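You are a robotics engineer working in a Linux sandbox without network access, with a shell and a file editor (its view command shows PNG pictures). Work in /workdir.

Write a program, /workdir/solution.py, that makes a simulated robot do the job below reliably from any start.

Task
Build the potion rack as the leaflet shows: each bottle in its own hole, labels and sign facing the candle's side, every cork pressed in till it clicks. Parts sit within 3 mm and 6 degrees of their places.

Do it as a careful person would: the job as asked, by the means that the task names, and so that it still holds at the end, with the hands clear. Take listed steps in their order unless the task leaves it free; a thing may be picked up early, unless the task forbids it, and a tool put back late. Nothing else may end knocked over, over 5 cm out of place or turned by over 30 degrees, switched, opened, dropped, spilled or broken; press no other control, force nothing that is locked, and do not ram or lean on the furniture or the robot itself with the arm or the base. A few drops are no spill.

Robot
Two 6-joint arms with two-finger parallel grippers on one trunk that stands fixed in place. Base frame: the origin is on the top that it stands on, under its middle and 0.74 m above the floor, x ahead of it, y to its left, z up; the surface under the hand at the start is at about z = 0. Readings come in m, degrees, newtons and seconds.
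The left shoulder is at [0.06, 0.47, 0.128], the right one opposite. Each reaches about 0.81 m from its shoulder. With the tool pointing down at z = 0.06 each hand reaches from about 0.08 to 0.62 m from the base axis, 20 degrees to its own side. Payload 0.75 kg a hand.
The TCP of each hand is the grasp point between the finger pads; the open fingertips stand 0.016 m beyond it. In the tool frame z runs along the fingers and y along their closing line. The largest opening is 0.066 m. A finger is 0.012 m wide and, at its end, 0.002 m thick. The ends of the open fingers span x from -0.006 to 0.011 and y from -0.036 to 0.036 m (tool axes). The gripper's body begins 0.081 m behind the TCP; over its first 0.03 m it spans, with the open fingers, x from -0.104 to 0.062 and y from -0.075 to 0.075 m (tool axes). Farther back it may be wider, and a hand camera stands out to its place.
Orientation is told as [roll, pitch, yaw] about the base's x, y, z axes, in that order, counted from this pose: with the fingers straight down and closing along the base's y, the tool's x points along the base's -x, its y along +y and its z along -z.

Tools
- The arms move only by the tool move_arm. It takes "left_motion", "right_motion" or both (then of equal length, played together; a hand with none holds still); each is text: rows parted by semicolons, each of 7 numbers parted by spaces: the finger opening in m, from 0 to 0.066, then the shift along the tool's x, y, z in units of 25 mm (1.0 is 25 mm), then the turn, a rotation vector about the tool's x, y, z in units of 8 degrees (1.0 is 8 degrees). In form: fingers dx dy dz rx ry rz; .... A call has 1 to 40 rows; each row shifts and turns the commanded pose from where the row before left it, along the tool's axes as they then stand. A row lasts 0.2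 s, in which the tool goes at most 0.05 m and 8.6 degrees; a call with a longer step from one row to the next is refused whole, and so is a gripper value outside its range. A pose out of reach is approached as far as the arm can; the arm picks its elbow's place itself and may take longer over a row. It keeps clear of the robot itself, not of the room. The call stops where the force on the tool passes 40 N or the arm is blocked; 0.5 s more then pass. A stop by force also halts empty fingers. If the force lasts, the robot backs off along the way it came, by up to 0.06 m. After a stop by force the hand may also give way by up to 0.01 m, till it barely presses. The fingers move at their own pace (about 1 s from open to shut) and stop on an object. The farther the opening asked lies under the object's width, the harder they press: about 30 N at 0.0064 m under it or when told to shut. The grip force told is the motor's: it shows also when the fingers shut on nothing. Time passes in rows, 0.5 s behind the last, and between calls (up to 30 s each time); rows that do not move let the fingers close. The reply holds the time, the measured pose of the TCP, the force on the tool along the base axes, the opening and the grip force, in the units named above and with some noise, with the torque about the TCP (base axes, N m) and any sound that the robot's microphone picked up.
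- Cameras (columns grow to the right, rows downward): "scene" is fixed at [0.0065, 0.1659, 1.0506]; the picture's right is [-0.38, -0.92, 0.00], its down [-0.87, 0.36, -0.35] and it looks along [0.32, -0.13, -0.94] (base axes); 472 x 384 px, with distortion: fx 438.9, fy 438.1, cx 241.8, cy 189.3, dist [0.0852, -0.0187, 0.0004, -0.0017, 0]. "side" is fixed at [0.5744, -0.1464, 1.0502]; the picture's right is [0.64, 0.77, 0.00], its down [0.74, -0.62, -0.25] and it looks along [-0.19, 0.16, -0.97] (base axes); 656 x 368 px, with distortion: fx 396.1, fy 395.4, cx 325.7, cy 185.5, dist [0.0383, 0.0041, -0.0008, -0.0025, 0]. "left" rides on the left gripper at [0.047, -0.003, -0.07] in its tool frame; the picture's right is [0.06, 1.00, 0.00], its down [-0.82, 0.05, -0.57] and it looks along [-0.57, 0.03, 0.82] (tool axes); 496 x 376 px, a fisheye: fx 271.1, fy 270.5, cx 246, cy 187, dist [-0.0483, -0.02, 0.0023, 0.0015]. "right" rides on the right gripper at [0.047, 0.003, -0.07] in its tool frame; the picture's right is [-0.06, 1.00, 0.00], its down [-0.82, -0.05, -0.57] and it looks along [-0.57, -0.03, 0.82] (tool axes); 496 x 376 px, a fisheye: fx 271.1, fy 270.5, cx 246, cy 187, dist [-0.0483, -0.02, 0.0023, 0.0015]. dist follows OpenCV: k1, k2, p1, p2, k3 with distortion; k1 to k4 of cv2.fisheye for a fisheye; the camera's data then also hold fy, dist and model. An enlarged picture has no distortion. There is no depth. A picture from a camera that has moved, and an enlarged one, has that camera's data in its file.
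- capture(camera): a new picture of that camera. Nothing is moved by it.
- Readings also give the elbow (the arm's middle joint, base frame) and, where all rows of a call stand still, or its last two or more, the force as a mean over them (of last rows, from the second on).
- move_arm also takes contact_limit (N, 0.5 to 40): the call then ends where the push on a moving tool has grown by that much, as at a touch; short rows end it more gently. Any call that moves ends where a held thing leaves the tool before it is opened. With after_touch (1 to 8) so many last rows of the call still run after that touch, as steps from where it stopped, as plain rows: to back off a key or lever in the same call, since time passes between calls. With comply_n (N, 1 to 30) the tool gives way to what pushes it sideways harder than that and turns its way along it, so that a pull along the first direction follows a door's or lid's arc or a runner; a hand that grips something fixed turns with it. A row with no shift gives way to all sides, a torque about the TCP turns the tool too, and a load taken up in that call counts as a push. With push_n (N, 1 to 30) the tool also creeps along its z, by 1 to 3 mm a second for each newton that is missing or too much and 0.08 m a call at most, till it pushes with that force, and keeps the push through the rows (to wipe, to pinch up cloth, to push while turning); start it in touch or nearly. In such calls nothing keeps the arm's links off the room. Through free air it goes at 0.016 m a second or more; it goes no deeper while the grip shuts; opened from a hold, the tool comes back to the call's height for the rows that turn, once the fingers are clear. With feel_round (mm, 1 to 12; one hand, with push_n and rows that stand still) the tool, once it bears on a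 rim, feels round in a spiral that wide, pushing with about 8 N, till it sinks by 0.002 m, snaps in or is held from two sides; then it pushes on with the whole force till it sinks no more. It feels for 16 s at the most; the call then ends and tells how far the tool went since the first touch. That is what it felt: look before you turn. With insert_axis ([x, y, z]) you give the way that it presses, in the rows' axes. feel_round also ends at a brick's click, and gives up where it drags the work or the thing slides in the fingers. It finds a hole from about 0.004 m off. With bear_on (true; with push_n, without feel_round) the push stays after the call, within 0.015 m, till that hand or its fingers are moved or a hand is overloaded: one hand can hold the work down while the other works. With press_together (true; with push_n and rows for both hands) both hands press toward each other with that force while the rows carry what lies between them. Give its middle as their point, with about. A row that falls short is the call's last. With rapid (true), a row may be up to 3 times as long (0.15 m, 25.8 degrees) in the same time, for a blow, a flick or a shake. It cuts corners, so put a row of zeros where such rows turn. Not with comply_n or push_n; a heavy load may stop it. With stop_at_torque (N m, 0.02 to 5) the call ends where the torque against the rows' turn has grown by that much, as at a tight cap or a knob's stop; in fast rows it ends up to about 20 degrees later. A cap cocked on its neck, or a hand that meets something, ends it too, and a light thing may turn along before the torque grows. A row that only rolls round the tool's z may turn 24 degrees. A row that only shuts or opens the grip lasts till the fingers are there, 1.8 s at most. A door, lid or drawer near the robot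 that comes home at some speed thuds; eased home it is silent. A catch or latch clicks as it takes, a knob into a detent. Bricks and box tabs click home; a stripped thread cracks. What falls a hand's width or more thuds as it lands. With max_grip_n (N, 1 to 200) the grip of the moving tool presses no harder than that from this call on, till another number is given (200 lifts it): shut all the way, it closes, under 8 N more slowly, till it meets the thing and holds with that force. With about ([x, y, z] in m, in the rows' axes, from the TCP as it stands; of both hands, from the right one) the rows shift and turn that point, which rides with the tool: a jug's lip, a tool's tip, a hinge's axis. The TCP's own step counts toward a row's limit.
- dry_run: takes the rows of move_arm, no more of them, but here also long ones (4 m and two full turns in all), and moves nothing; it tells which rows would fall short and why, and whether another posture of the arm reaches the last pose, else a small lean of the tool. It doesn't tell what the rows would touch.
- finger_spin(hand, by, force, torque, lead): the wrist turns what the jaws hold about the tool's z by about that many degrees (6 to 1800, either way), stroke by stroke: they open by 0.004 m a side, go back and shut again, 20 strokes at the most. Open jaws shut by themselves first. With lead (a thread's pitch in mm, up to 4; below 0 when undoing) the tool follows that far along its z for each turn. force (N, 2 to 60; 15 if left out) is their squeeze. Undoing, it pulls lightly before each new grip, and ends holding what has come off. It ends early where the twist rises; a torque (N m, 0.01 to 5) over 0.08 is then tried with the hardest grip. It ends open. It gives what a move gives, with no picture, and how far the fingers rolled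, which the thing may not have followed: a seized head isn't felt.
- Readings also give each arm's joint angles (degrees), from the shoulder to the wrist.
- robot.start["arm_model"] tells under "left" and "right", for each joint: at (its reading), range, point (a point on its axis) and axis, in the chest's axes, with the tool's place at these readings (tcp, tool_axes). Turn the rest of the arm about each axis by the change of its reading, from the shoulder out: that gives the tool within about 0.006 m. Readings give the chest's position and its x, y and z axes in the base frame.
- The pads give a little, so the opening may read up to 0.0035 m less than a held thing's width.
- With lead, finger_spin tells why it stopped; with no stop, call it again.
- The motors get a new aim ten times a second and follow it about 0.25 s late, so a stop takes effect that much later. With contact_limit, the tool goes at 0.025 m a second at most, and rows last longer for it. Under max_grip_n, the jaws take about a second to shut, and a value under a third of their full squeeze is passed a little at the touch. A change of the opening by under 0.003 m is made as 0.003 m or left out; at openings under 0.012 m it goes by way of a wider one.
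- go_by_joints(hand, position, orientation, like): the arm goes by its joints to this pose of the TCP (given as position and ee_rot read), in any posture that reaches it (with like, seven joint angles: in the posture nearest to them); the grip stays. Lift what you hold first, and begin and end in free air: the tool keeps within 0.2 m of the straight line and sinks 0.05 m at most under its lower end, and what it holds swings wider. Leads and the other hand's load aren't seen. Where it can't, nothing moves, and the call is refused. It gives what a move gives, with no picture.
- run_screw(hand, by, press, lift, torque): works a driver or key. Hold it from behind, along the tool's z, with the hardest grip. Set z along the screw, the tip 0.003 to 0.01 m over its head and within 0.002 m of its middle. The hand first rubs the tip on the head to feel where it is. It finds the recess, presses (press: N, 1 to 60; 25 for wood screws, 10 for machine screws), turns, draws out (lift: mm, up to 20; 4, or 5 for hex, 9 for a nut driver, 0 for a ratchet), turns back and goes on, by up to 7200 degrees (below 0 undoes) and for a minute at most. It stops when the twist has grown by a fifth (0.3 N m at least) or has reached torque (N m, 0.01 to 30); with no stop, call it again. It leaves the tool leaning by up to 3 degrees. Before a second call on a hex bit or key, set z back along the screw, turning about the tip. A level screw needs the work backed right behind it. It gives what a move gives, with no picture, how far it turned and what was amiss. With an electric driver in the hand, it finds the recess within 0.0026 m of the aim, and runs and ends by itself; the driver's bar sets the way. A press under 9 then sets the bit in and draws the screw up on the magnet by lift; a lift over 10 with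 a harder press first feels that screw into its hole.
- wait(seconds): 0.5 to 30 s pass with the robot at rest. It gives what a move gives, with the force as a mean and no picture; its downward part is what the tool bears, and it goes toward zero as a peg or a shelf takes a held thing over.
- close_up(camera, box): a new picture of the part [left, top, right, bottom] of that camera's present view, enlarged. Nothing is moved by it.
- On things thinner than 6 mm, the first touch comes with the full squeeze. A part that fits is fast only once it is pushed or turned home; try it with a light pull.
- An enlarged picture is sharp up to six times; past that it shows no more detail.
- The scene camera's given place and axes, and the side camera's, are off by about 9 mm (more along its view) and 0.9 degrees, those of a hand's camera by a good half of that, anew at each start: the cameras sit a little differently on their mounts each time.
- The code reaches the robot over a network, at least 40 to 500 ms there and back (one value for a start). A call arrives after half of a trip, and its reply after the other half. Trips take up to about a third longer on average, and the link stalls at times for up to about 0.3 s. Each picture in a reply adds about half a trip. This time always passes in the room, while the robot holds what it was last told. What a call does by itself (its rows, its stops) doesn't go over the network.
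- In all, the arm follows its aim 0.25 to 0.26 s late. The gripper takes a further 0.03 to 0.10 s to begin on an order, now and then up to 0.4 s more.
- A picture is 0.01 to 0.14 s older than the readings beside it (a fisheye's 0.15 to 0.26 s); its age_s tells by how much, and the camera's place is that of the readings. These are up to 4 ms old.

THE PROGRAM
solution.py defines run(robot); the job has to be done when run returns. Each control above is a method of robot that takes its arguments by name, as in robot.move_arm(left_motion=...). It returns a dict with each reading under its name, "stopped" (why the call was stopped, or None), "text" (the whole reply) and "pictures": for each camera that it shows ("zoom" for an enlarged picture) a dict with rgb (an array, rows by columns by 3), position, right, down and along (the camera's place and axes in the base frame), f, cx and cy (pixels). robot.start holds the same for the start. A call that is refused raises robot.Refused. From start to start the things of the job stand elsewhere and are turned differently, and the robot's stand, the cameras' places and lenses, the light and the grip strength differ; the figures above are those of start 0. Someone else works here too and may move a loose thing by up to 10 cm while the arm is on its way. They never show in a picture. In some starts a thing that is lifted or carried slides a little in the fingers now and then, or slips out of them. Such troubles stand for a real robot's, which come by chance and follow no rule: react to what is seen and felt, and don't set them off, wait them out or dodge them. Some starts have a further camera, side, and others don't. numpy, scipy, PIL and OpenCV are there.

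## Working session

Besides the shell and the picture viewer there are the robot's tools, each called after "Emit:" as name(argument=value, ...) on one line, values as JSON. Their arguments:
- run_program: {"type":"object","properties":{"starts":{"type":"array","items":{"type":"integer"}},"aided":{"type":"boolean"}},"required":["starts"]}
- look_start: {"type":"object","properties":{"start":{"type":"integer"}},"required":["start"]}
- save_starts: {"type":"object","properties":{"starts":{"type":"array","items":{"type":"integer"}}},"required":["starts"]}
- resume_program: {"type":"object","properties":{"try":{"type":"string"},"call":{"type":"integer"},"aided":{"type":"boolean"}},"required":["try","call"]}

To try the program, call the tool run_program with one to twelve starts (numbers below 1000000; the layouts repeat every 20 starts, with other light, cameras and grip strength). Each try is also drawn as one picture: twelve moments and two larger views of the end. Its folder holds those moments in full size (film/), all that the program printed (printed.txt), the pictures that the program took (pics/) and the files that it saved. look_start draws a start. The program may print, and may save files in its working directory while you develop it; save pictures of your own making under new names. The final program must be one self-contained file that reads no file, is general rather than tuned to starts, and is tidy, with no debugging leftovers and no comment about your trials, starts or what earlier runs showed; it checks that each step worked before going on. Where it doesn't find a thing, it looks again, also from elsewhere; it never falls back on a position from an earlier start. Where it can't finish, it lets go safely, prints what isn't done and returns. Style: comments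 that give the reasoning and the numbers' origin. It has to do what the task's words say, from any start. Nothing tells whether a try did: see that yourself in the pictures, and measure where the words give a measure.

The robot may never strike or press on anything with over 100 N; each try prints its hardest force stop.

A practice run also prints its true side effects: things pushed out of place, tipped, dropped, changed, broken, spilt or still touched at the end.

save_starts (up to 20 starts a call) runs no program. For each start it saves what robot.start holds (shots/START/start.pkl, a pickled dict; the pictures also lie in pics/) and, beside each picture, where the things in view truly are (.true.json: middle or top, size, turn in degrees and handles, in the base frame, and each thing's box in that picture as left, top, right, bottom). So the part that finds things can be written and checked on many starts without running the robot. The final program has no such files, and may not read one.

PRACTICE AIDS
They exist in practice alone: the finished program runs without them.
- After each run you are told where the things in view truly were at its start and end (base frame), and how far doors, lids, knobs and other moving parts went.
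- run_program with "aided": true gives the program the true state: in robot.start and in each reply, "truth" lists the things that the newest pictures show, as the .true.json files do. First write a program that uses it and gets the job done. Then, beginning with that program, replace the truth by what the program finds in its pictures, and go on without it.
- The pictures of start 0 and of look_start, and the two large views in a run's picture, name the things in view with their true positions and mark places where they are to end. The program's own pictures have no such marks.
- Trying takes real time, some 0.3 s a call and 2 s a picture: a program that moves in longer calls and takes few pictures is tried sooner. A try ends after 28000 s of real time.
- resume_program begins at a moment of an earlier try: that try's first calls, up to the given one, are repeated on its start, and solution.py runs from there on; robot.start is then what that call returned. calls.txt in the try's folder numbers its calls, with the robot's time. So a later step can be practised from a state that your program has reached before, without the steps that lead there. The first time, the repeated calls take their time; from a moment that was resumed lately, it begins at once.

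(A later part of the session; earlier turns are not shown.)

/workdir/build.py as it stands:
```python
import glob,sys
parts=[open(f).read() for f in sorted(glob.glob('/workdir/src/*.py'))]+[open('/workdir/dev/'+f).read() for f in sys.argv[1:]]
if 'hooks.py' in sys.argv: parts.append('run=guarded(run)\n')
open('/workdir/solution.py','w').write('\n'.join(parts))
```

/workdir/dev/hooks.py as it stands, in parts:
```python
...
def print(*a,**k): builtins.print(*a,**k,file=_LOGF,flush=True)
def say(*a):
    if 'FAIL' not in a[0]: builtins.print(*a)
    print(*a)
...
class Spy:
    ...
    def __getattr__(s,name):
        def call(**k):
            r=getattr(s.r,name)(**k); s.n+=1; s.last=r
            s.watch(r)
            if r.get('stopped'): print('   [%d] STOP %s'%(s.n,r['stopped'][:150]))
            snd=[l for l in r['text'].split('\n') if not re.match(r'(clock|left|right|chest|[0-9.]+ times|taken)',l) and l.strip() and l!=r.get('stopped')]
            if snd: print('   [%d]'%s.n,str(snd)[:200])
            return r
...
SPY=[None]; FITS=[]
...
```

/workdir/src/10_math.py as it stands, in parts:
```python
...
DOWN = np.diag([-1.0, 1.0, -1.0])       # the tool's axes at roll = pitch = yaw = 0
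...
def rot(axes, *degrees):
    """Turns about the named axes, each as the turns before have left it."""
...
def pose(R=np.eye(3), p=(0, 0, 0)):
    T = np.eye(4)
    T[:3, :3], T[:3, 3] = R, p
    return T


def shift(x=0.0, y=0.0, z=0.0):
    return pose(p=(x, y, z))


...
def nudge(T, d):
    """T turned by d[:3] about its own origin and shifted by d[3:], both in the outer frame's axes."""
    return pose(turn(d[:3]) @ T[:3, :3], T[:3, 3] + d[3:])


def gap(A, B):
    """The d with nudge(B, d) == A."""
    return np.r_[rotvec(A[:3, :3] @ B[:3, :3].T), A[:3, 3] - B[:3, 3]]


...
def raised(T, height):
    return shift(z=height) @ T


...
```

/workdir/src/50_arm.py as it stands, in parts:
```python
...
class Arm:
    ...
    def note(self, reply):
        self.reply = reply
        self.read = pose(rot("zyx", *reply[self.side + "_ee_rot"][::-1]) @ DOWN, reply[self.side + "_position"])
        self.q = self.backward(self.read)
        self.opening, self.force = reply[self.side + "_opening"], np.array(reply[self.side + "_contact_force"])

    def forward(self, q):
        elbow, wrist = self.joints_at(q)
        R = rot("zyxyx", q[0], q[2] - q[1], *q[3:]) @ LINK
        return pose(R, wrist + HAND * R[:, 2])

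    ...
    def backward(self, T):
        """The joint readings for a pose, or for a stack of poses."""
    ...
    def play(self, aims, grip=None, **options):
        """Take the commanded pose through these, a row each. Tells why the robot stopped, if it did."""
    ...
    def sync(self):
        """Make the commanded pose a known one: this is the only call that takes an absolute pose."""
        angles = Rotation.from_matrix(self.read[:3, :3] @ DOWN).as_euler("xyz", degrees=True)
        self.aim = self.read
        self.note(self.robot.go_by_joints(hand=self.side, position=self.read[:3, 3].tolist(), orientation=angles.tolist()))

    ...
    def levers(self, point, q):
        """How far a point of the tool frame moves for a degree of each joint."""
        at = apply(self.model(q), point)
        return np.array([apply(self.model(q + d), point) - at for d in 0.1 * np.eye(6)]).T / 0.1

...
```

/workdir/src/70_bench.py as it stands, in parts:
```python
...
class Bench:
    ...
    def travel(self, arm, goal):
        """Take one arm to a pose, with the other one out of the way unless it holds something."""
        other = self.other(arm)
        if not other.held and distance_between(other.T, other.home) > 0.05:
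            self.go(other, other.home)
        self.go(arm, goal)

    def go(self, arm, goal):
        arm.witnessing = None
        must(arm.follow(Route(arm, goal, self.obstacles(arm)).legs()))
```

```bash
cd /workdir; sed -i "s/            r=getattr(s.r,name)(\*\*k); s.n+=1; s.last=r/            if s.n>2000: raise RuntimeError('too many calls')\n            r=getattr(s.r,name)(**k); s.n+=1; s.last=r/" dev/hooks.py
cat > dev/e16.py <<'EOF'
def run(robot):
    SPY[0]=robot=Spy(robot); b=Bench(robot)
    for arm in b.arms: arm.sync(); b.go(arm,arm.home)
    for arm,p,yaw in ((b.arms[0],(0.347,-0.015,0.17),0),(b.arms[1],(0.297,-0.04,0.17),-90)):
        T=pose(rot('z',yaw)@DOWN,p); b.travel(arm,T); q=arm.backward(T)
        for name,d,ts in (('lin4',(1.5,1.5,-1.5,2,2,2),(0.75,0.5,0.25,0)),('dec',(1.5,1.5,-1.5,2,2,2),(0.6,0.35,0.18,0.07,0)),('lin2',(1.5,1.5,-1.5,2,2,2),(0.5,0)),('small',(0.8,2.5,-1.5,1,1,1),(0.75,0.5,0.25,0))):
            d=np.array(d)+(0,1.7,0,0,0,0); E=[];D=[]
            for i in range(6):
                arm.play([arm.forward(q+d*t) for t in (0.5,1,1,*ts,0)]); E.append(gap(arm.read,T)[3:]*1000); P=arm.read; q1=arm.q.copy()
                arm.play([arm.forward(q-np.array([0,0.8,0,0,0,0])*t) for t in (0.25,0.5,0.75,1,1)])
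                q1[1]+=(arm.read[2,3]-P[2,3])/(arm.forward(q1+(0,1,0,0,0,0))[2,3]-arm.forward(q1)[2,3]); D.append(np.r_[gap(arm.read,arm.forward(q1))[3:5],arm.read[2,3]-P[2,3]]*1000)
            say(arm.side,name,'mean',np.mean(E,0).round(2),'sd',np.std(E,0).round(2),'drift',np.mean(D,0).round(2),np.std(D,0).round(2))
        b.go(arm,arm.home)
EOF
python3 build.py hooks.py e16.py
```

```text
(no output)
```

Emit:
run_program(starts=[0])

```text
start 0: the program ran to its end; ended at 219 s after 104 calls; force stops 0; side effects: none; picture: runs/057_start0/film.png
truly, at the start (base frame, m): rack end middle [0.46, 0.275, 0.069], turned -90.0 degrees; rack end middle [0.46, -0.305, 0.069], turned -90.0 degrees; holed shelf middle [0.237, -0.015, 0.018], turned -90.0 degrees; potion bottle middle [0.574, 0.299, 0.033], turned -45.0 degrees; potion bottle middle [0.211, -0.394, 0.033], turned -139.0 degrees; potion bottle middle [0.264, 0.26, 0.041], turned 153.0 degrees; potion bottle middle [0.486, -0.163, 0.041], turned -86.0 degrees; potions sign middle [0.47, -0.015, 0.027], turned -90.0 degrees; resin candle middle [0.563, -0.291, 0.03], turned 22.0 degrees; cork stopper middle [0.171, -0.088, 0.01], turned 13.0 degrees; cork stopper middle [0.219, -0.275, 0.018], turned 14.0 degrees; cork stopper middle [0.374, 0.2, 0.018], turned 121.0 degrees; cork stopper middle [0.305, -0.228, 0.018], turned 58.0 degrees; potion rack plinth middle [0.335, -0.015, 0.015], turned -90.0 degrees; potion project board middle [0.355, -0.015, 0.008], turned -90.0 degrees; potion leaflet middle [0.616, -0.015, 0.133], turned -90.0 degrees
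truly, at the end (base frame, m): rack end middle [0.46, 0.275, 0.069], turned -90.0 degrees; rack end middle [0.46, -0.305, 0.069], turned -90.0 degrees; holed shelf middle [0.237, -0.015, 0.018], turned -90.0 degrees; potion bottle middle [0.574, 0.299, 0.033], turned -45.0 degrees; potion bottle middle [0.211, -0.394, 0.033], turned -139.0 degrees; potion bottle middle [0.264, 0.26, 0.041], turned 153.0 degrees; potion bottle middle [0.486, -0.163, 0.041], turned -86.0 degrees; potions sign middle [0.47, -0.015, 0.027], turned -90.0 degrees; resin candle middle [0.563, -0.291, 0.03], turned 22.0 degrees; cork stopper middle [0.171, -0.088, 0.01], turned 13.0 degrees; cork stopper middle [0.219, -0.275, 0.018], turned 14.0 degrees; cork stopper middle [0.374, 0.2, 0.018], turned 121.0 degrees; cork stopper middle [0.305, -0.228, 0.018], turned 58.0 degrees; purple t-shirt middle [0.333, 0.479, 0.032], its own corners (two of the hem, then the upper outer ends) [[0.254, 0.475, 0.001], [0.326, 0.483, 0.001], [0.382, 0.381, 0.001], [0.278, 0.556, 0.001]], the middle of its top edge [0.417, 0.457, 0.005], 20% lying open; cotton napkin middle [0.354, -0.488, 0.023], its own corners [[0.36, -0.498, 0.001], [0.314, -0.585, 0.001], [0.379, -0.514, 0.001], [0.401, -0.366, 0.001]], 21% lying open; potion rack plinth middle [0.335, -0.015, 0.015], turned -90.0 degrees
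right lin4 mean [-1.05 -0.17 -5.58] sd [0.59 0.86 1.97] drift [ 0.5  -0.23 -8.43] [0.37 0.54 2.29]
right dec mean [-0.85 -0.4  -5.77] sd [0.41 0.33 1.69] drift [ 0.91 -0.48 -7.38] [0.68 0.5  1.93]
right lin2 mean [ 1.   -0.65 -5.08] sd [0.55 0.42 1.53] drift [ 0.38 -0.52 -8.23] [0.4  0.29 1.57]
right small mean [ 1.02 -1.47 -5.75] sd [0.37 1.1  1.61] drift [ 0.56 -0.91 -8.48] [0.38 0.64 1.08]
left lin4 mean [  0.15   7.13 -11.65] sd [0.39 0.43 4.31] drift [ -0.64  -0.6  -10.32] [0.26 0.5  7.58]
left dec mean [  0.32   7.03 -13.15] sd [0.31 0.36 7.04] drift [-0.73 -0.4  -4.88] [0.46 0.34 5.09]
left lin2 mean [ 0.73  7.68 -6.33] sd [0.65 0.54 2.34] drift [ -0.25  -0.3  -14.52] [0.38 0.35 3.99]
left small mean [ 1.98  8.3  -5.07] sd [0.31 0.42 1.2 ] drift [ -0.3   -0.02 -14.75] [0.44 0.48 5.9 ]
```

```bash
cd /workdir; cat > dev/e16.py <<'EOF'
def run(robot):
    SPY[0]=robot=Spy(robot); b=Bench(robot)
    for arm in b.arms: arm.sync(); b.go(arm,arm.home)
    arm=b.arms[1]; T=pose(rot('z',-90)@DOWN,(0.297,-0.04,0.2)); b.travel(arm,T)
    for j,st,N in ((1,0.12,28),(0,0.06,20),(2,0.12,24),(4,0.12,16)):
        for sg in (-1,1):
            out=[]; a=arm.backward(arm.aim); P=arm.read[:3,3]; J=arm.levers(np.zeros(3),arm.q)[:,j]; q0=arm.q[j]; ja=[]
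            for i in range(N):
                a[j]+=sg*st; arm.play([arm.forward(a)]); out.append((arm.read[:3,3]-P)@J/(J@J)); ja.append(arm.reply['left_joint angles'])
            print(j,sg,'lag0 %.2f lever %.1f'%(a[j]-sg*st*N-q0,np.linalg.norm(J)*1000),' '.join('%.2f'%x for x in out)); print('     ptp joints',np.ptp(ja,axis=0).round(1))
    b.go(arm,arm.home)
EOF
python3 build.py hooks.py e16.py
```

```text
(no output)
```

Emit:
run_program(starts=[0])

```text
start 0: the program ran to its end; ended at 172 s after 182 calls; force stops 0; side effects: none; picture: runs/058_start0/film.png
truly, at the start (base frame, m): rack end middle [0.46, 0.275, 0.069], turned -90.0 degrees; rack end middle [0.46, -0.305, 0.069], turned -90.0 degrees; holed shelf middle [0.237, -0.015, 0.018], turned -90.0 degrees; potion bottle middle [0.574, 0.299, 0.033], turned -45.0 degrees; potion bottle middle [0.211, -0.394, 0.033], turned -139.0 degrees; potion bottle middle [0.264, 0.26, 0.041], turned 153.0 degrees; potion bottle middle [0.486, -0.163, 0.041], turned -86.0 degrees; potions sign middle [0.47, -0.015, 0.027], turned -90.0 degrees; resin candle middle [0.563, -0.291, 0.03], turned 22.0 degrees; cork stopper middle [0.171, -0.088, 0.01], turned 13.0 degrees; cork stopper middle [0.219, -0.275, 0.018], turned 14.0 degrees; cork stopper middle [0.374, 0.2, 0.018], turned 121.0 degrees; cork stopper middle [0.305, -0.228, 0.018], turned 58.0 degrees; potion rack plinth middle [0.335, -0.015, 0.015], turned -90.0 degrees; potion project board middle [0.355, -0.015, 0.008], turned -90.0 degrees; potion leaflet middle [0.616, -0.015, 0.133], turned -90.0 degrees
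truly, at the end (base frame, m): rack end middle [0.46, 0.275, 0.069], turned -90.0 degrees; rack end middle [0.46, -0.305, 0.069], turned -90.0 degrees; holed shelf middle [0.237, -0.015, 0.018], turned -90.0 degrees; potion bottle middle [0.574, 0.299, 0.033], turned -45.0 degrees; potion bottle middle [0.211, -0.394, 0.033], turned -139.0 degrees; potion bottle middle [0.264, 0.26, 0.041], turned 153.0 degrees; potion bottle middle [0.486, -0.163, 0.041], turned -86.0 degrees; potions sign middle [0.47, -0.015, 0.027], turned -90.0 degrees; resin candle middle [0.563, -0.291, 0.03], turned 22.0 degrees; cork stopper middle [0.171, -0.088, 0.01], turned 13.0 degrees; cork stopper middle [0.219, -0.275, 0.018], turned 14.0 degrees; cork stopper middle [0.374, 0.2, 0.018], turned 121.0 degrees; cork stopper middle [0.305, -0.228, 0.018], turned 58.0 degrees; purple t-shirt middle [0.333, 0.479, 0.032], its own corners (two of the hem, then the upper outer ends) [[0.254, 0.475, 0.001], [0.326, 0.483, 0.001], [0.382, 0.381, 0.001], [0.278, 0.556, 0.001]], the middle of its top edge [0.417, 0.457, 0.005], 20% lying open; cotton napkin middle [0.354, -0.488, 0.023], its own corners [[0.36, -0.498, 0.001], [0.314, -0.585, 0.001], [0.379, -0.514, 0.001], [0.401, -0.366, 0.001]], 21% lying open; potion rack plinth middle [0.335, -0.015, 0.015], turned -90.0 degrees
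```

```bash
cd /workdir; cat runs/058_start0/log.txt
```

```text
1 -1 lag0 -0.07 lever 9.6 0.00 -0.01 -2.11 -1.66 -1.80 -1.42 -1.32 -2.37 -1.42 -1.07 -3.07 -3.03 -1.68 -1.44 -2.20 -2.87 -4.10 -2.97 -2.07 -2.08 -2.83 -2.85 -2.64 -2.63 -2.98 -4.45 -4.23 -3.66
     ptp joints [0.  1.9 0.  6.8 0.1 3.5 0. ]
1 1 lag0 -0.81 lever 9.6 0.63 0.81 0.86 0.99 0.99 0.99 1.00 1.00 1.00 0.98 0.97 -0.36 -0.26 -0.07 0.97 0.98 1.18 2.05 2.09 2.41 2.48 2.37 2.27 1.85 1.84 1.86 1.88 1.55
     ptp joints [0.1 3.2 0.  5.4 0.1 2.7 0. ]
0 -1 lag0 0.13 lever 9.6 -0.04 -0.03 -0.04 -0.11 -0.18 -0.37 -0.36 -0.45 -0.47 -0.56 -0.65 -0.66 -0.70 -0.81 -0.82 -0.85 -0.85 -0.87 -0.96 -0.97
     ptp joints [1.  0.7 0.  2.7 0.1 1.3 0.2]
0 1 lag0 -0.05 lever 9.6 -0.01 -0.02 -0.02 -0.02 -0.02 -0.05 -0.02 0.04 0.04 0.10 0.18 0.23 0.24 0.28 0.33 0.46 0.58 0.59 0.61 0.63
     ptp joints [0.7 0.6 0.  5.2 0.  2.6 0.1]
2 -1 lag0 -3.61 lever 5.0 0.02 -0.30 2.79 0.79 -0.22 -0.86 -2.14 -2.26 -2.32 1.03 1.13 1.09 1.03 -1.46 0.15 0.95 -0.14 -0.43 0.19 0.44 -2.04 -1.79 -2.59 -0.67
     ptp joints [0.3 1.6 0.  7.1 0.1 3.6 0. ]
2 1 lag0 -3.63 lever 5.1 0.06 0.86 0.99 -1.07 0.36 0.81 1.43 -0.27 0.22 0.34 1.04 1.13 0.93 0.52 1.98 2.60 2.31 1.57 1.11 1.13 2.64 2.58 3.32 2.83
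     ptp joints [0.1 1.6 0.  6.5 0.1 2.3 0. ]
4 -1 lag0 3.58 lever 3.5 -0.11 -0.15 -0.06 -0.10 -0.38 -0.61 -0.59 -0.59 -0.80 -1.05 -1.05 -1.09 -1.30 -1.45 -2.06 -1.91
     ptp joints [0.  0.6 0.  4.  0.  2.4 0. ]
4 1 lag0 2.02 lever 3.5 -0.00 -0.03 0.11 0.30 0.42 0.62 0.71 0.77 0.84 0.87 1.30 1.32 1.44 1.56 1.78 1.84
     ptp joints [0.  0.4 0.  4.1 0.2 1.8 0. ]
```

```bash
cd /workdir; cat > dev/e16.py <<'EOF'
def run(robot):
    SPY[0]=robot=Spy(robot); b=Bench(robot)
    for arm in b.arms: arm.sync(); b.go(arm,arm.home)
    arm=b.arms[0]
    for lean in (0,-25):
      T=pose(rot('y',lean)@DOWN,(0.347,-0.015,0.15)); b.travel(arm,T); print('q',arm.q.round())
      for j,st,N in ((1,0.12,22),(2,0.12,20),(0,0.08,12),(4,0.12,12)):
        for sg in (1,-1):
            out=[]; a=arm.backward(arm.aim); P=arm.read[:3,3]; J=arm.levers(np.zeros(3),arm.q)[:,j]; q0=arm.q[j]; ja=[]
            for i in range(N):
                a[j]+=sg*st; arm.play([arm.forward(a)]); out.append((arm.read[:3,3]-P)@J/(J@J)); ja.append(arm.reply['right_joint angles'])
            print(j,sg,'lag0 %.2f lever %.1f'%(a[j]-sg*st*N-q0,np.linalg.norm(J)*1000),' '.join('%.2f'%x for x in out),' ptp',np.ptp(ja,axis=0).round(1))
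    b.go(arm,arm.home)
EOF
python3 build.py hooks.py e16.py
```

```text
(no output)
```

Emit:
run_program(starts=[0])

```text
start 0: the program ran to its end; ended at 243 s after 271 calls; force stops 0; side effects: none; picture: runs/059_start0/film.png
truly, at the start (base frame, m): rack end middle [0.46, 0.275, 0.069], turned -90.0 degrees; rack end middle [0.46, -0.305, 0.069], turned -90.0 degrees; holed shelf middle [0.237, -0.015, 0.018], turned -90.0 degrees; potion bottle middle [0.574, 0.299, 0.033], turned -45.0 degrees; potion bottle middle [0.211, -0.394, 0.033], turned -139.0 degrees; potion bottle middle [0.264, 0.26, 0.041], turned 153.0 degrees; potion bottle middle [0.486, -0.163, 0.041], turned -86.0 degrees; potions sign middle [0.47, -0.015, 0.027], turned -90.0 degrees; resin candle middle [0.563, -0.291, 0.03], turned 22.0 degrees; cork stopper middle [0.171, -0.088, 0.01], turned 13.0 degrees; cork stopper middle [0.219, -0.275, 0.018], turned 14.0 degrees; cork stopper middle [0.374, 0.2, 0.018], turned 121.0 degrees; cork stopper middle [0.305, -0.228, 0.018], turned 58.0 degrees; potion rack plinth middle [0.335, -0.015, 0.015], turned -90.0 degrees; potion project board middle [0.355, -0.015, 0.008], turned -90.0 degrees; potion leaflet middle [0.616, -0.015, 0.133], turned -90.0 degrees
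truly, at the end (base frame, m): rack end middle [0.46, 0.275, 0.069], turned -90.0 degrees; rack end middle [0.46, -0.305, 0.069], turned -90.0 degrees; holed shelf middle [0.237, -0.015, 0.018], turned -90.0 degrees; potion bottle middle [0.574, 0.299, 0.033], turned -45.0 degrees; potion bottle middle [0.211, -0.394, 0.033], turned -139.0 degrees; potion bottle middle [0.264, 0.26, 0.041], turned 153.0 degrees; potion bottle middle [0.486, -0.163, 0.041], turned -86.0 degrees; potions sign middle [0.47, -0.015, 0.027], turned -90.0 degrees; resin candle middle [0.563, -0.291, 0.03], turned 22.0 degrees; cork stopper middle [0.171, -0.088, 0.01], turned 13.0 degrees; cork stopper middle [0.219, -0.275, 0.018], turned 14.0 degrees; cork stopper middle [0.374, 0.2, 0.018], turned 121.0 degrees; cork stopper middle [0.305, -0.228, 0.018], turned 58.0 degrees; purple t-shirt middle [0.333, 0.479, 0.032], its own corners (two of the hem, then the upper outer ends) [[0.254, 0.475, 0.001], [0.326, 0.483, 0.001], [0.382, 0.381, 0.001], [0.278, 0.556, 0.001]], the middle of its top edge [0.417, 0.457, 0.005], 20% lying open; cotton napkin middle [0.354, -0.488, 0.023], its own corners [[0.36, -0.498, 0.001], [0.314, -0.585, 0.001], [0.379, -0.514, 0.001], [0.401, -0.366, 0.001]], 21% lying open; potion rack plinth middle [0.335, -0.015, 0.015], turned -90.0 degrees
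```

```bash
cd /workdir; cat runs/059_start0/log.txt
```

```text
q [58. 38. 33.  0. 96. 58.]
1 1 lag0 0.04 lever 9.4 0.13 0.26 0.29 0.10 0.02 0.03 0.38 0.43 0.03 -0.06 0.15 0.29 0.51 0.59 0.23 0.24 0.26 0.33 0.36 0.38 0.43 0.85  ptp [0.2 0.6 0.  1.8 0.2 1.1 0.2]
1 -1 lag0 2.98 lever 9.4 0.01 -0.07 -0.33 -0.41 -0.44 -0.62 -0.25 -0.20 -0.19 -0.26 -0.29 -0.23 -0.23 -0.37 0.03 0.02 -0.07 -0.10 -0.12 -0.32 -0.35 -0.56  ptp [0.  0.2 0.  1.3 0.1 0.9 0.1]
2 1 lag0 -0.35 lever 6.0 -0.01 0.42 0.66 1.13 1.14 1.16 1.20 1.16 1.16 1.62 1.70 2.14 2.17 2.16 2.62 2.64 2.68 2.86 3.55 3.58  ptp [0.  0.5 0.  3.1 0.2 0.9 0.1]
2 -1 lag0 -1.27 lever 6.0 0.01 -0.23 -0.28 -0.55 -0.56 -1.35 -1.19 -1.31 -1.35 -1.35 -1.49 -1.88 -2.16 -2.14 -2.31 -2.27 -2.24 -2.23 -2.79 -3.21  ptp [0.  0.  0.  3.5 0.2 1.2 0.1]
0 1 lag0 0.03 lever 9.4 0.01 0.09 0.14 0.15 0.16 0.24 0.37 0.39 0.39 0.53 0.63 0.75  ptp [0.8 0.2 0.  0.4 0.1 0.2 0.2]
0 -1 lag0 0.27 lever 9.4 0.01 0.02 0.02 0.01 -0.04 -0.11 -0.24 -0.26 -0.35 -0.48 -0.58 -0.62  ptp [0.6 0.2 0.  0.6 0.1 0.7 0.2]
4 1 lag0 0.17 lever 3.5 0.32 0.31 0.37 0.38 0.54 0.58 0.64 0.73 1.08 1.11 1.09 1.60  ptp [0.2 0.1 0.  0.4 0.1 1.  0.1]
4 -1 lag0 0.26 lever 3.5 0.06 -0.17 -0.09 -0.09 -0.52 -0.50 -0.51 -0.96 -0.94 -0.92 -1.04 -1.19  ptp [0.  0.1 0.  0.8 0.2 1.3 0.1]
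q [ 66.  48.  55. -23.  75.  70.]
1 1 lag0 2.57 lever 9.3 0.02 0.05 0.10 0.43 0.46 0.47 0.51 0.61 0.73 0.78 0.98 1.11 1.29 1.33 1.38 1.62 1.67 2.04 2.08 2.09 2.43 2.46  ptp [0.1 2.2 0.  0.5 0.2 0.6 0.4]
1 -1 lag0 3.01 lever 9.3 0.06 0.09 0.08 0.05 0.05 -0.02 0.00 0.02 0.01 -0.07 -0.09 -0.08 -0.06 -0.05 0.00 -0.01 -0.02 -0.04 -0.06 -0.14 -0.16 -0.23  ptp [0.  0.2 0.  0.6 0.2 0.7 0.2]
2 1 lag0 -0.21 lever 6.9 0.18 0.23 0.36 0.49 0.59 0.77 0.94 1.46 1.58 1.59 1.71 1.77 1.77 1.93 2.06 2.10 2.21 2.27 2.40 2.46  ptp [0.1 0.2 0.  2.  0.2 0.2 0.1]
2 -1 lag0 -0.19 lever 6.9 0.02 0.05 -0.11 -0.13 -0.34 -0.34 -0.54 -0.53 -0.52 -0.49 -0.51 -0.57 -0.60 -0.81 -0.99 -0.99 -1.05 -1.45 -1.52 -1.58  ptp [0.1 0.3 0.  2.  0.2 0.8 0.3]
0 1 lag0 -0.01 lever 9.4 -0.00 0.00 0.05 0.10 0.18 0.26 0.35 0.44 0.57 0.72 0.76 0.93  ptp [0.9 0.1 0.  0.1 0.2 0.4 0.1]
0 -1 lag0 0.03 lever 9.4 0.00 0.00 -0.01 -0.02 -0.11 -0.29 -0.45 -0.47 -0.57 -0.68 -0.78 -0.79  ptp [0.8 0.  0.  0.1 0.  0.3 0.2]
4 1 lag0 0.21 lever 3.5 0.08 0.25 0.61 0.61 0.59 0.60 1.06 1.59 1.59 1.57 1.57 1.82  ptp [0.  0.1 0.  0.3 0.2 1.4 0.4]
4 -1 lag0 0.23 lever 3.5 -0.00 -0.03 -0.06 -0.45 -0.48 -0.65 -0.68 -0.74 -0.82 -0.86 -1.68 -1.65  ptp [0.1 0.1 0.  0.4 0.2 1.3 0. ]
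```

```bash
cd /workdir; cat > dev/e16.py <<'EOF'
def run(robot):
    SPY[0]=robot=Spy(robot); b=Bench(robot)
    for arm in b.arms: arm.sync(); b.go(arm,arm.home)
    arm=b.arms[0]
    T=pose(rot('y',-15)@DOWN,(0.347,-0.015,0.15)); b.travel(arm,T); print('q',arm.q.round())
    def series(name,f,N):
        out=[]; P=arm.read; j0=np.array(arm.reply['right_joint angles'])
        for i in range(N):
            f(); out.append(np.r_[gap(arm.read,P)[3:]*1000,(np.array(arm.reply['right_joint angles'])-j0)[[0,1,3,4,5]]])
        print(name)
        for k,r in zip(('x','y','z','bear','sho','elb','roll','wri'),np.array(out).T): print('  %4s'%k,' '.join('%5.1f'%x for x in r))
    series('still',lambda:arm.play([arm.aim]),10)
    series('wait',lambda:arm.note(robot.wait(seconds=0.5)),6)
    series('down 0.7',lambda:arm.play([raised(arm.aim,-0.0007)]),20)
    series('y 0.4',lambda:arm.play([shift(y=-0.0004)@arm.aim]),20)
    series('tilt 0.1',lambda:arm.play([nudge(arm.aim,np.radians([0.1,0,0,0,0,0]))]),20)
    series('still',lambda:arm.play([arm.aim]),8)
    b.go(arm,arm.home)
EOF
python3 build.py hooks.py e16.py
```

```text
(no output)
```

Emit:
run_program(starts=[0])

```text
start 0: the program ran to its end; ended at 90 s after 90 calls; force stops 0; side effects: none; picture: runs/060_start0/film.png
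truly, at the start (base frame, m): rack end middle [0.46, 0.275, 0.069], turned -90.0 degrees; rack end middle [0.46, -0.305, 0.069], turned -90.0 degrees; holed shelf middle [0.237, -0.015, 0.018], turned -90.0 degrees; potion bottle middle [0.574, 0.299, 0.033], turned -45.0 degrees; potion bottle middle [0.211, -0.394, 0.033], turned -139.0 degrees; potion bottle middle [0.264, 0.26, 0.041], turned 153.0 degrees; potion bottle middle [0.486, -0.163, 0.041], turned -86.0 degrees; potions sign middle [0.47, -0.015, 0.027], turned -90.0 degrees; resin candle middle [0.563, -0.291, 0.03], turned 22.0 degrees; cork stopper middle [0.171, -0.088, 0.01], turned 13.0 degrees; cork stopper middle [0.219, -0.275, 0.018], turned 14.0 degrees; cork stopper middle [0.374, 0.2, 0.018], turned 121.0 degrees; cork stopper middle [0.305, -0.228, 0.018], turned 58.0 degrees; potion rack plinth middle [0.335, -0.015, 0.015], turned -90.0 degrees; potion project board middle [0.355, -0.015, 0.008], turned -90.0 degrees; potion leaflet middle [0.616, -0.015, 0.133], turned -90.0 degrees
truly, at the end (base frame, m): rack end middle [0.46, 0.275, 0.069], turned -90.0 degrees; rack end middle [0.46, -0.305, 0.069], turned -90.0 degrees; holed shelf middle [0.237, -0.015, 0.018], turned -90.0 degrees; potion bottle middle [0.574, 0.299, 0.033], turned -45.0 degrees; potion bottle middle [0.211, -0.394, 0.033], turned -139.0 degrees; potion bottle middle [0.264, 0.26, 0.041], turned 153.0 degrees; potion bottle middle [0.486, -0.163, 0.041], turned -86.0 degrees; potions sign middle [0.47, -0.015, 0.027], turned -90.0 degrees; resin candle middle [0.563, -0.291, 0.03], turned 22.0 degrees; cork stopper middle [0.171, -0.088, 0.01], turned 13.0 degrees; cork stopper middle [0.219, -0.275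, 0.018], turned 14.0 degrees; cork stopper middle [0.374, 0.2, 0.018], turned 121.0 degrees; cork stopper middle [0.305, -0.228, 0.018], turned 58.0 degrees; purple t-shirt middle [0.333, 0.479, 0.032], its own corners (two of the hem, then the upper outer ends) [[0.254, 0.475, 0.001], [0.326, 0.483, 0.001], [0.382, 0.381, 0.001], [0.278, 0.556, 0.001]], the middle of its top edge [0.417, 0.457, 0.005], 20% lying open; cotton napkin middle [0.354, -0.488, 0.023], its own corners [[0.36, -0.498, 0.001], [0.314, -0.585, 0.001], [0.379, -0.514, 0.001], [0.401, -0.366, 0.001]], 21% lying open; potion rack plinth middle [0.335, -0.015, 0.015], turned -90.0 degrees
```

```bash
cd /workdir; cat runs/060_start0/log.txt
```

```text
q [ 62.  46.  48. -13.  82.  64.]
still
     x   0.0   0.0   0.0  -0.2  -0.2  -0.1  -0.1  -0.1  -0.1  -0.1
     y   0.2   0.4   0.5   0.7   0.8   0.9   1.1   1.2   1.1   1.2
     z   0.1   0.2   0.2   0.3   0.3   0.3   0.3   0.3   0.3   0.2
  bear   0.0   0.0   0.0   0.0   0.0   0.0   0.1   0.1   0.1   0.1
   sho   0.1   0.1   0.1   0.1   0.1   0.1   0.2   0.2   0.2   0.2
   elb   0.0   0.0  -0.1  -0.1  -0.1  -0.1  -0.2  -0.2  -0.2  -0.2
  roll   0.0  -0.1  -0.1  -0.1  -0.1  -0.1  -0.1  -0.1  -0.1  -0.1
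   wri   0.0  -0.1  -0.1  -0.1  -0.1  -0.1  -0.1  -0.1  -0.1  -0.1
wait
     x   0.0   0.0   0.0   0.0   0.0  -0.1
     y   0.1   0.2   0.3   0.4   0.4   0.7
     z   0.0  -0.1  -0.2  -0.2  -0.3  -0.5
  bear   0.0   0.0   0.0   0.0   0.0   0.0
   sho   0.0   0.0   0.1   0.1   0.1   0.1
   elb   0.0  -0.1  -0.1  -0.1  -0.1  -0.1
  roll   0.0   0.0   0.0   0.0   0.0   0.0
   wri   0.0   0.0   0.0   0.0   0.0   0.0
down 0.7
     x   0.0   0.0   0.1   0.1   0.3   0.2   0.1   0.0  -0.1  -0.1  -0.3  -0.2  -0.5  -0.6  -0.3  -0.3  -0.3  -0.2  -0.2  -0.3
     y   0.1   0.1   0.5   0.5   0.9   1.0   1.6   1.6   1.6   1.6   1.8   1.8   1.8   1.8   2.1   2.1   2.4   2.6   1.8   1.7
     z  -0.1  -0.2  -0.4  -0.6  -0.7  -0.9  -2.1  -2.4  -2.7  -3.0  -3.3  -4.5  -5.7  -6.0  -7.5  -7.8  -8.6  -8.9 -11.0 -11.3
  bear   0.0   0.0   0.0   0.0   0.0   0.0   0.1   0.1   0.1   0.1   0.1   0.1   0.1   0.1   0.1   0.1   0.1   0.1   0.1   0.1
   sho   0.0   0.0   0.1   0.1   0.1   0.1   0.1   0.1   0.2   0.2   0.2   0.2   0.2   0.2   0.3   0.3   0.3   0.3   0.3   0.3
   elb   0.0   0.0   0.0   0.0   0.0   0.0   0.2   0.2   0.3   0.3   0.3   0.5   0.7   0.8   1.0   1.0   1.2   1.2   1.5   1.6
  roll   0.0   0.0   0.0   0.0   0.0   0.0   0.0   0.0   0.0   0.0   0.0   0.0  -0.1  -0.1  -0.1  -0.1  -0.1  -0.1  -0.1  -0.1
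   wri   0.0   0.0  -0.2  -0.2  -0.3  -0.3  -0.6  -0.6  -0.7  -0.7  -0.8  -1.0  -1.2  -1.2  -1.5  -1.5  -1.8  -1.9  -2.0  -2.0
y 0.4
     x  -0.3  -0.2  -0.5  -0.5  -1.1  -1.1  -1.1  -1.2  -1.2  -1.5  -1.9  -1.9  -2.2  -1.7  -2.3  -2.3  -2.3  -2.4  -2.1  -2.0
     y   0.1   0.3  -0.2  -0.3  -1.1  -1.1  -1.1  -1.7  -1.8  -2.2  -2.8  -3.0  -3.8  -4.0  -5.0  -5.1  -5.2  -6.0  -6.3  -6.4
     z  -0.2  -0.4  -2.5  -2.8  -4.0  -4.2  -4.3  -6.0  -6.2  -7.3  -8.6  -8.9 -10.8 -11.4 -13.1 -13.1 -13.1 -15.8 -15.8 -15.7
  bear   0.0   0.0   0.0   0.0   0.0   0.0   0.0   0.0   0.0   0.0   0.0   0.0   0.0   0.0   0.0   0.0   0.0  -0.1  -0.1  -0.1
   sho   0.1   0.1   0.1   0.1   0.1   0.1   0.1   0.1   0.1   0.1   0.1   0.1   0.1   0.1   0.1   0.1   0.0   0.0   0.0   0.0
   elb   0.0   0.0   0.4   0.4   0.6   0.7   0.7   1.0   1.1   1.2   1.5   1.5   1.9   2.0   2.3   2.4   2.4   2.9   2.9   2.9
  roll   0.0   0.0   0.0   0.0   0.0   0.0   0.0   0.0   0.0   0.0   0.0   0.0   0.0   0.0   0.0   0.0   0.0   0.0   0.0   0.0
   wri   0.0  -0.1  -0.3  -0.3  -0.3  -0.3  -0.4  -0.6  -0.6  -0.6  -0.6  -0.7  -0.8  -1.0  -1.1  -1.1  -1.1  -1.4  -1.4  -1.4
tilt 0.1
     x   0.0   0.2   0.2   1.1   1.1   1.0   0.7   0.7   0.7   0.7   0.8   0.5   0.5   0.6   0.6   0.6   1.0   1.0   1.4   1.4
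     y  -0.1  -0.3  -0.4  -0.8  -1.0  -1.3  -0.3  -0.4  -0.5  -0.6  -0.7  -1.0  -1.1  -1.2  -0.5  -0.6  -0.8  -1.1  -1.4  -1.5
     z   0.1   0.3   0.3  -2.4  -2.7  -2.5  -2.6  -2.5  -2.4  -2.3  -2.2  -5.4  -5.3  -5.1  -5.0  -4.9  -4.9  -4.7  -4.5  -4.3
  bear   0.0   0.0   0.0  -0.2  -0.3  -0.3  -0.3  -0.3  -0.3  -0.3  -0.3  -0.3  -0.3  -0.3  -0.4  -0.4  -0.4  -0.5  -0.5  -0.5
   sho   0.0   0.0  -0.1  -0.1  -0.1  -0.1  -0.2  -0.2  -0.2  -0.2  -0.3  -0.3  -0.3  -0.3  -0.6  -0.7  -0.7  -0.8  -0.8  -0.8
   elb   0.1   0.1   0.1   0.6   0.7   0.8   0.8   0.8   0.8   0.9   0.9   1.6   1.6   1.6   2.1   2.1   2.2   2.2   2.3   2.3
  roll   0.0   0.0   0.0   0.1   0.1   0.1   0.4   0.4   0.4   0.4   0.4   0.4   0.4   0.4   0.6   0.6   0.6   0.6   0.7   0.7
   wri   0.0   0.0  -0.1  -0.7  -0.8  -0.7  -1.0  -1.0  -1.0  -1.0  -1.0  -1.7  -1.7  -1.7  -2.5  -2.5  -2.5  -2.5  -2.5  -2.5
still
     x   0.0   0.0   0.0  -0.5  -0.5  -0.5  -0.4  -0.4
     y   0.0   0.0   0.0  -0.1  -0.3  -0.4  -0.4  -0.5
     z   0.3   0.5   0.8   0.1   0.2   0.3   0.5   0.7
  bear   0.0   0.0   0.0  -0.1  -0.1  -0.1  -0.1  -0.1
   sho  -0.1  -0.1  -0.1  -0.2  -0.3  -0.3  -0.3  -0.3
   elb   0.0   0.0   0.0   0.3   0.3   0.3   0.3   0.4
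  roll   0.0   0.0   0.0   0.2   0.2   0.2   0.2   0.2
   wri   0.0   0.0   0.0  -0.2  -0.3  -0.3  -0.3  -0.3
```

```bash
cd /workdir; cat > dev/e16.py <<'EOF'
def run(robot):
    SPY[0]=robot=Spy(robot); b=Bench(robot)
    for arm in b.arms: arm.sync(); b.go(arm,arm.home)
    arm=b.arms[0]
    T=pose(rot('y',-15)@DOWN,(0.347,-0.015,0.15)); b.travel(arm,T); print('q',arm.q.round())
    def series(name,f,N):
        out=[]; P=arm.read; j0=np.array(arm.reply['right_joint angles']); t=arm.reply['clock']
        for i in range(N):
            f(); out.append(np.r_[gap(arm.read,P)[3:]*1000,(np.array(arm.reply['right_joint angles'])-j0)[[0,1,3,4,5]]])
        print(name,round((arm.reply['clock']-t)/N,2))
        for k,r in zip(('x','y','z','bear','sho','elb','roll','wri'),np.array(out).T): print('  %4s'%k,' '.join('%5.1f'%x for x in r))
    def sh(d): return arm.forward(arm.backward(arm.aim)+(0,d,0,0,0,0))
    def gbj(T):
        angles=Rotation.from_matrix(T[:3,:3]@DOWN).as_euler("xyz",degrees=True); arm.aim=T
        arm.note(robot.go_by_joints(hand=arm.side,position=T[:3,3].tolist(),orientation=angles.tolist()))
    def jog(T,n): arm.play([T@pose(rot('z',1.5*(-1)**i)) for i in range(n)]+[T])
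    series('still',lambda:arm.play([arm.aim]),4)
    series('plain up',lambda:arm.play([sh(0.2)]),20)
    series('jog down',lambda:jog(sh(-0.2),2),22)
    series('gbj up',lambda:gbj(sh(0.2)),22)
    series('gbj down',lambda:gbj(sh(-0.2)),22)
    b.go(arm,arm.home)
EOF
python3 build.py hooks.py e16.py
```

```text
(no output)
```

Emit:
run_program(starts=[0])

```text
start 0: the program ran to its end; ended at 103 s after 96 calls; force stops 0; side effects: none; picture: runs/061_start0/film.png
truly, at the start (base frame, m): rack end middle [0.46, 0.275, 0.069], turned -90.0 degrees; rack end middle [0.46, -0.305, 0.069], turned -90.0 degrees; holed shelf middle [0.237, -0.015, 0.018], turned -90.0 degrees; potion bottle middle [0.574, 0.299, 0.033], turned -45.0 degrees; potion bottle middle [0.211, -0.394, 0.033], turned -139.0 degrees; potion bottle middle [0.264, 0.26, 0.041], turned 153.0 degrees; potion bottle middle [0.486, -0.163, 0.041], turned -86.0 degrees; potions sign middle [0.47, -0.015, 0.027], turned -90.0 degrees; resin candle middle [0.563, -0.291, 0.03], turned 22.0 degrees; cork stopper middle [0.171, -0.088, 0.01], turned 13.0 degrees; cork stopper middle [0.219, -0.275, 0.018], turned 14.0 degrees; cork stopper middle [0.374, 0.2, 0.018], turned 121.0 degrees; cork stopper middle [0.305, -0.228, 0.018], turned 58.0 degrees; potion rack plinth middle [0.335, -0.015, 0.015], turned -90.0 degrees; potion project board middle [0.355, -0.015, 0.008], turned -90.0 degrees; potion leaflet middle [0.616, -0.015, 0.133], turned -90.0 degrees
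truly, at the end (base frame, m): rack end middle [0.46, 0.275, 0.069], turned -90.0 degrees; rack end middle [0.46, -0.305, 0.069], turned -90.0 degrees; holed shelf middle [0.237, -0.015, 0.018], turned -90.0 degrees; potion bottle middle [0.574, 0.299, 0.033], turned -45.0 degrees; potion bottle middle [0.211, -0.394, 0.033], turned -139.0 degrees; potion bottle middle [0.264, 0.26, 0.041], turned 153.0 degrees; potion bottle middle [0.486, -0.163, 0.041], turned -86.0 degrees; potions sign middle [0.47, -0.015, 0.027], turned -90.0 degrees; resin candle middle [0.563, -0.291, 0.03], turned 22.0 degrees; cork stopper middle [0.171, -0.088, 0.01], turned 13.0 degrees; cork stopper middle [0.219, -0.275, 0.018], turned 14.0 degrees; cork stopper middle [0.374, 0.2, 0.018], turned 121.0 degrees; cork stopper middle [0.305, -0.228, 0.018], turned 58.0 degrees; purple t-shirt middle [0.333, 0.479, 0.032], its own corners (two of the hem, then the upper outer ends) [[0.254, 0.475, 0.001], [0.326, 0.483, 0.001], [0.382, 0.381, 0.001], [0.278, 0.556, 0.001]], the middle of its top edge [0.417, 0.457, 0.005], 20% lying open; cotton napkin middle [0.354, -0.488, 0.023], its own corners [[0.36, -0.498, 0.001], [0.314, -0.585, 0.001], [0.379, -0.514, 0.001], [0.401, -0.366, 0.001]], 21% lying open; potion rack plinth middle [0.335, -0.015, 0.015], turned -90.0 degrees
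```

```bash
cd /workdir; tail -n +11 runs/061_start0/log.txt | cut -c1-150
```

```text
plain up 0.84
     x   0.2   0.8   0.1   0.6   0.2   0.2   0.4  -0.2   0.2   0.2  -0.1   0.2   0.1  -0.1   0.0  -0.6  -0.4  -0.7  -0.3  -0.5
     y   0.7   1.2   0.6   0.4   1.3   1.4   1.4   1.9   2.6   2.6   2.1   2.4   2.3   2.1   2.2   1.4   1.3   1.0   1.5   1.1
     z   1.4   2.4   2.4   2.9   3.2   4.0   4.3   5.3   4.4   4.5   4.7   5.2   5.4   6.7   8.5  10.8  12.6  14.1  17.5  17.8
  bear   0.0   0.1   0.1   0.1   0.1   0.1   0.1   0.2   0.2   0.2   0.2   0.2   0.2   0.2   0.2   0.2   0.2   0.2   0.2   0.2
   sho   0.0   0.0   0.0   0.0   0.1   0.0   0.0   0.0   0.0   0.0   0.0   0.0  -0.1  -0.1  -0.4  -0.7  -0.9  -1.0  -1.2  -1.3
   elb  -0.3  -0.5  -0.5  -0.6  -0.6  -0.8  -0.8  -1.0  -0.8  -0.8  -0.8  -0.9  -0.8  -1.0  -0.7  -0.8  -0.7  -1.0  -1.0  -1.0
  roll   0.0  -0.1   0.0  -0.1   0.0   0.0   0.0   0.0  -0.1  -0.1  -0.1  -0.1  -0.1  -0.1  -0.1  -0.1  -0.1  -0.1  -0.2  -0.2
   wri   0.1   0.1   0.3   0.5   0.3   0.4   0.4   0.6   0.2   0.2   0.4   0.3   0.3   0.5   0.2   0.5   0.4   0.8   0.6   0.7
jog down 1.25
     x   0.0  -0.1  -0.4  -0.4  -1.1  -0.7  -0.7   0.1  -0.6  -0.1  -0.3  -0.8  -0.1  -0.2  -0.1  -0.1  -0.3  -0.2  -0.2   0.4   0.1   0.4
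     y   0.9   0.7   0.6   0.9   0.1   0.3   0.5   1.0   0.6   1.1   0.6   0.0   0.1   1.2   0.9   1.6   1.0   1.0   1.2   1.8   1.7   1.8
     z   0.3   0.5   0.7  -1.1  -0.2   0.2   0.7   1.0   1.1   0.3   0.1  -1.0  -2.7  -4.4  -6.8  -8.7 -11.2 -11.4 -14.6 -15.5 -17.8 -19.1
  bear   0.0   0.0   0.0   0.0   0.0   0.0   0.0   0.0   0.0   0.0   0.0   0.0   0.0   0.0   0.0   0.0   0.0   0.0   0.0   0.0   0.0   0.0
   sho  -0.1  -0.1  -0.1  -0.1  -0.2  -0.2  -0.2  -0.2  -0.2  -0.2  -0.2   0.0   0.2   0.3   0.7   1.0   1.0   1.0   1.5   1.6   1.9   2.1
   elb   0.1   0.1   0.1   0.5   0.3   0.3   0.2   0.2   0.1   0.2   0.2   0.2   0.1   0.3   0.1   0.0   0.4   0.4   0.1   0.1  -0.1  -0.2
  roll   0.1   0.2   0.2   0.3   0.3   0.2   0.3   0.2   0.3   0.3   0.3   0.3   0.2   0.3   0.3   0.3   0.3   0.3   0.2   0.2   0.3   0.2
   wri  -0.4  -0.3  -0.3  -0.7  -0.3  -0.4  -0.3  -0.5  -0.2  -0.6  -0.4  -0.1  -0.2  -0.6  -0.3  -0.3  -0.5  -0.5  -0.2  -0.4  -0.2  -0.1
gbj up 0.83
     x  -0.3  -0.5   0.1  -0.3  -0.1  -0.1  -0.3  -0.2  -0.5  -0.4  -0.7  -0.4  -0.5  -0.7  -0.9  -1.0  -0.4  -0.6  -1.5  -1.5  -1.5  -1.9
     y   0.2  -0.2   0.1   0.1   0.2   0.2  -0.4  -0.4  -0.7   0.0  -0.5   0.5   0.2  -0.3  -0.7  -0.9   0.2   0.2   0.1   0.1   0.1  -0.8
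     z  -0.2  -0.3  -0.8  -0.8  -1.1  -1.1  -0.5  -0.2   0.1  -0.6  -0.3   1.2   1.4   2.0   4.2   5.1  11.3  12.4  12.8  16.6  17.0  17.5
  bear   0.0   0.0   0.0   0.0   0.0   0.0   0.0   0.1   0.1   0.1   0.1   0.1   0.1   0.1   0.1   0.1   0.1   0.1   0.1   0.1   0.1   0.1
   sho   0.1   0.1   0.1   0.1   0.1   0.0   0.0   0.0   0.0   0.0   0.0  -0.3  -0.3  -0.4  -0.6  -0.6  -1.4  -1.5  -1.6  -1.9  -2.0  -2.0
   elb   0.0   0.0   0.1   0.1   0.1   0.2   0.1   0.1   0.1   0.2   0.2   0.4   0.4   0.4   0.3   0.2   0.4   0.4   0.4   0.3   0.4   0.3
  roll   0.0   0.0  -0.1   0.0   0.0  -0.1  -0.1  -0.1  -0.1  -0.1  -0.1  -0.1  -0.1  -0.1  -0.1  -0.1  -0.2  -0.2   0.1   0.1   0.1   0.1
   wri   0.0   0.2  -0.1  -0.1  -0.2  -0.2   0.1   0.1   0.2  -0.2   0.0  -0.4  -0.3  -0.1   0.0   0.1  -0.5  -0.5  -0.4  -0.3  -0.4   0.0
gbj down 0.83
     x   0.1   0.0   0.3   0.8   1.0   0.0   0.0   0.4   0.6   0.5   0.4   0.9   0.7   1.0   1.1   0.8   0.9   0.5   0.6   1.5   1.1   1.2
     y   0.2  -0.1   0.4   0.7   0.5  -0.2  -0.2  -0.2   0.7   0.9   0.9  -0.4   0.0  -0.1   0.0   0.6   1.0   0.3   0.4   1.5   1.0   1.2
     z   2.4   2.5   2.4   2.5   2.6   2.6   2.7   2.8   3.0   1.6   0.0  -0.2  -0.3  -2.8  -2.9  -6.3  -6.9 -11.0 -11.1 -11.3 -14.8 -16.8
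  bear   0.0   0.0   0.0   0.0   0.0   0.0   0.0   0.0   0.0   0.0   0.0   0.0   0.0   0.0   0.0   0.0   0.0   0.0  -0.1  -0.1  -0.1  -0.1
   sho  -0.3  -0.3  -0.3  -0.3  -0.3  -0.4  -0.4  -0.4  -0.3  -0.3  -0.3  -0.1  -0.1   0.2   0.2   0.5   0.6   1.2   1.2   1.2   1.6   1.7
   elb   0.0   0.1   0.1   0.1   0.2   0.1   0.1   0.1   0.1   0.3   0.6   0.3   0.3   0.3   0.3   0.3   0.3   0.0   0.0   0.0   0.0   0.1
  roll   0.0   0.0  -0.1  -0.1  -0.1   0.0   0.0  -0.1  -0.1   0.0   0.0  -0.2  -0.1  -0.1  -0.1   0.0   0.0   0.0   0.0   0.0   0.0   0.0
   wri  -0.2  -0.2  -0.4  -0.5  -0.6  -0.2  -0.2  -0.3  -0.5  -0.7  -0.9  -0.4  -0.5  -0.4  -0.4  -0.4  -0.7  -0.1  -0.1  -0.5  -0.3  -0.4
```

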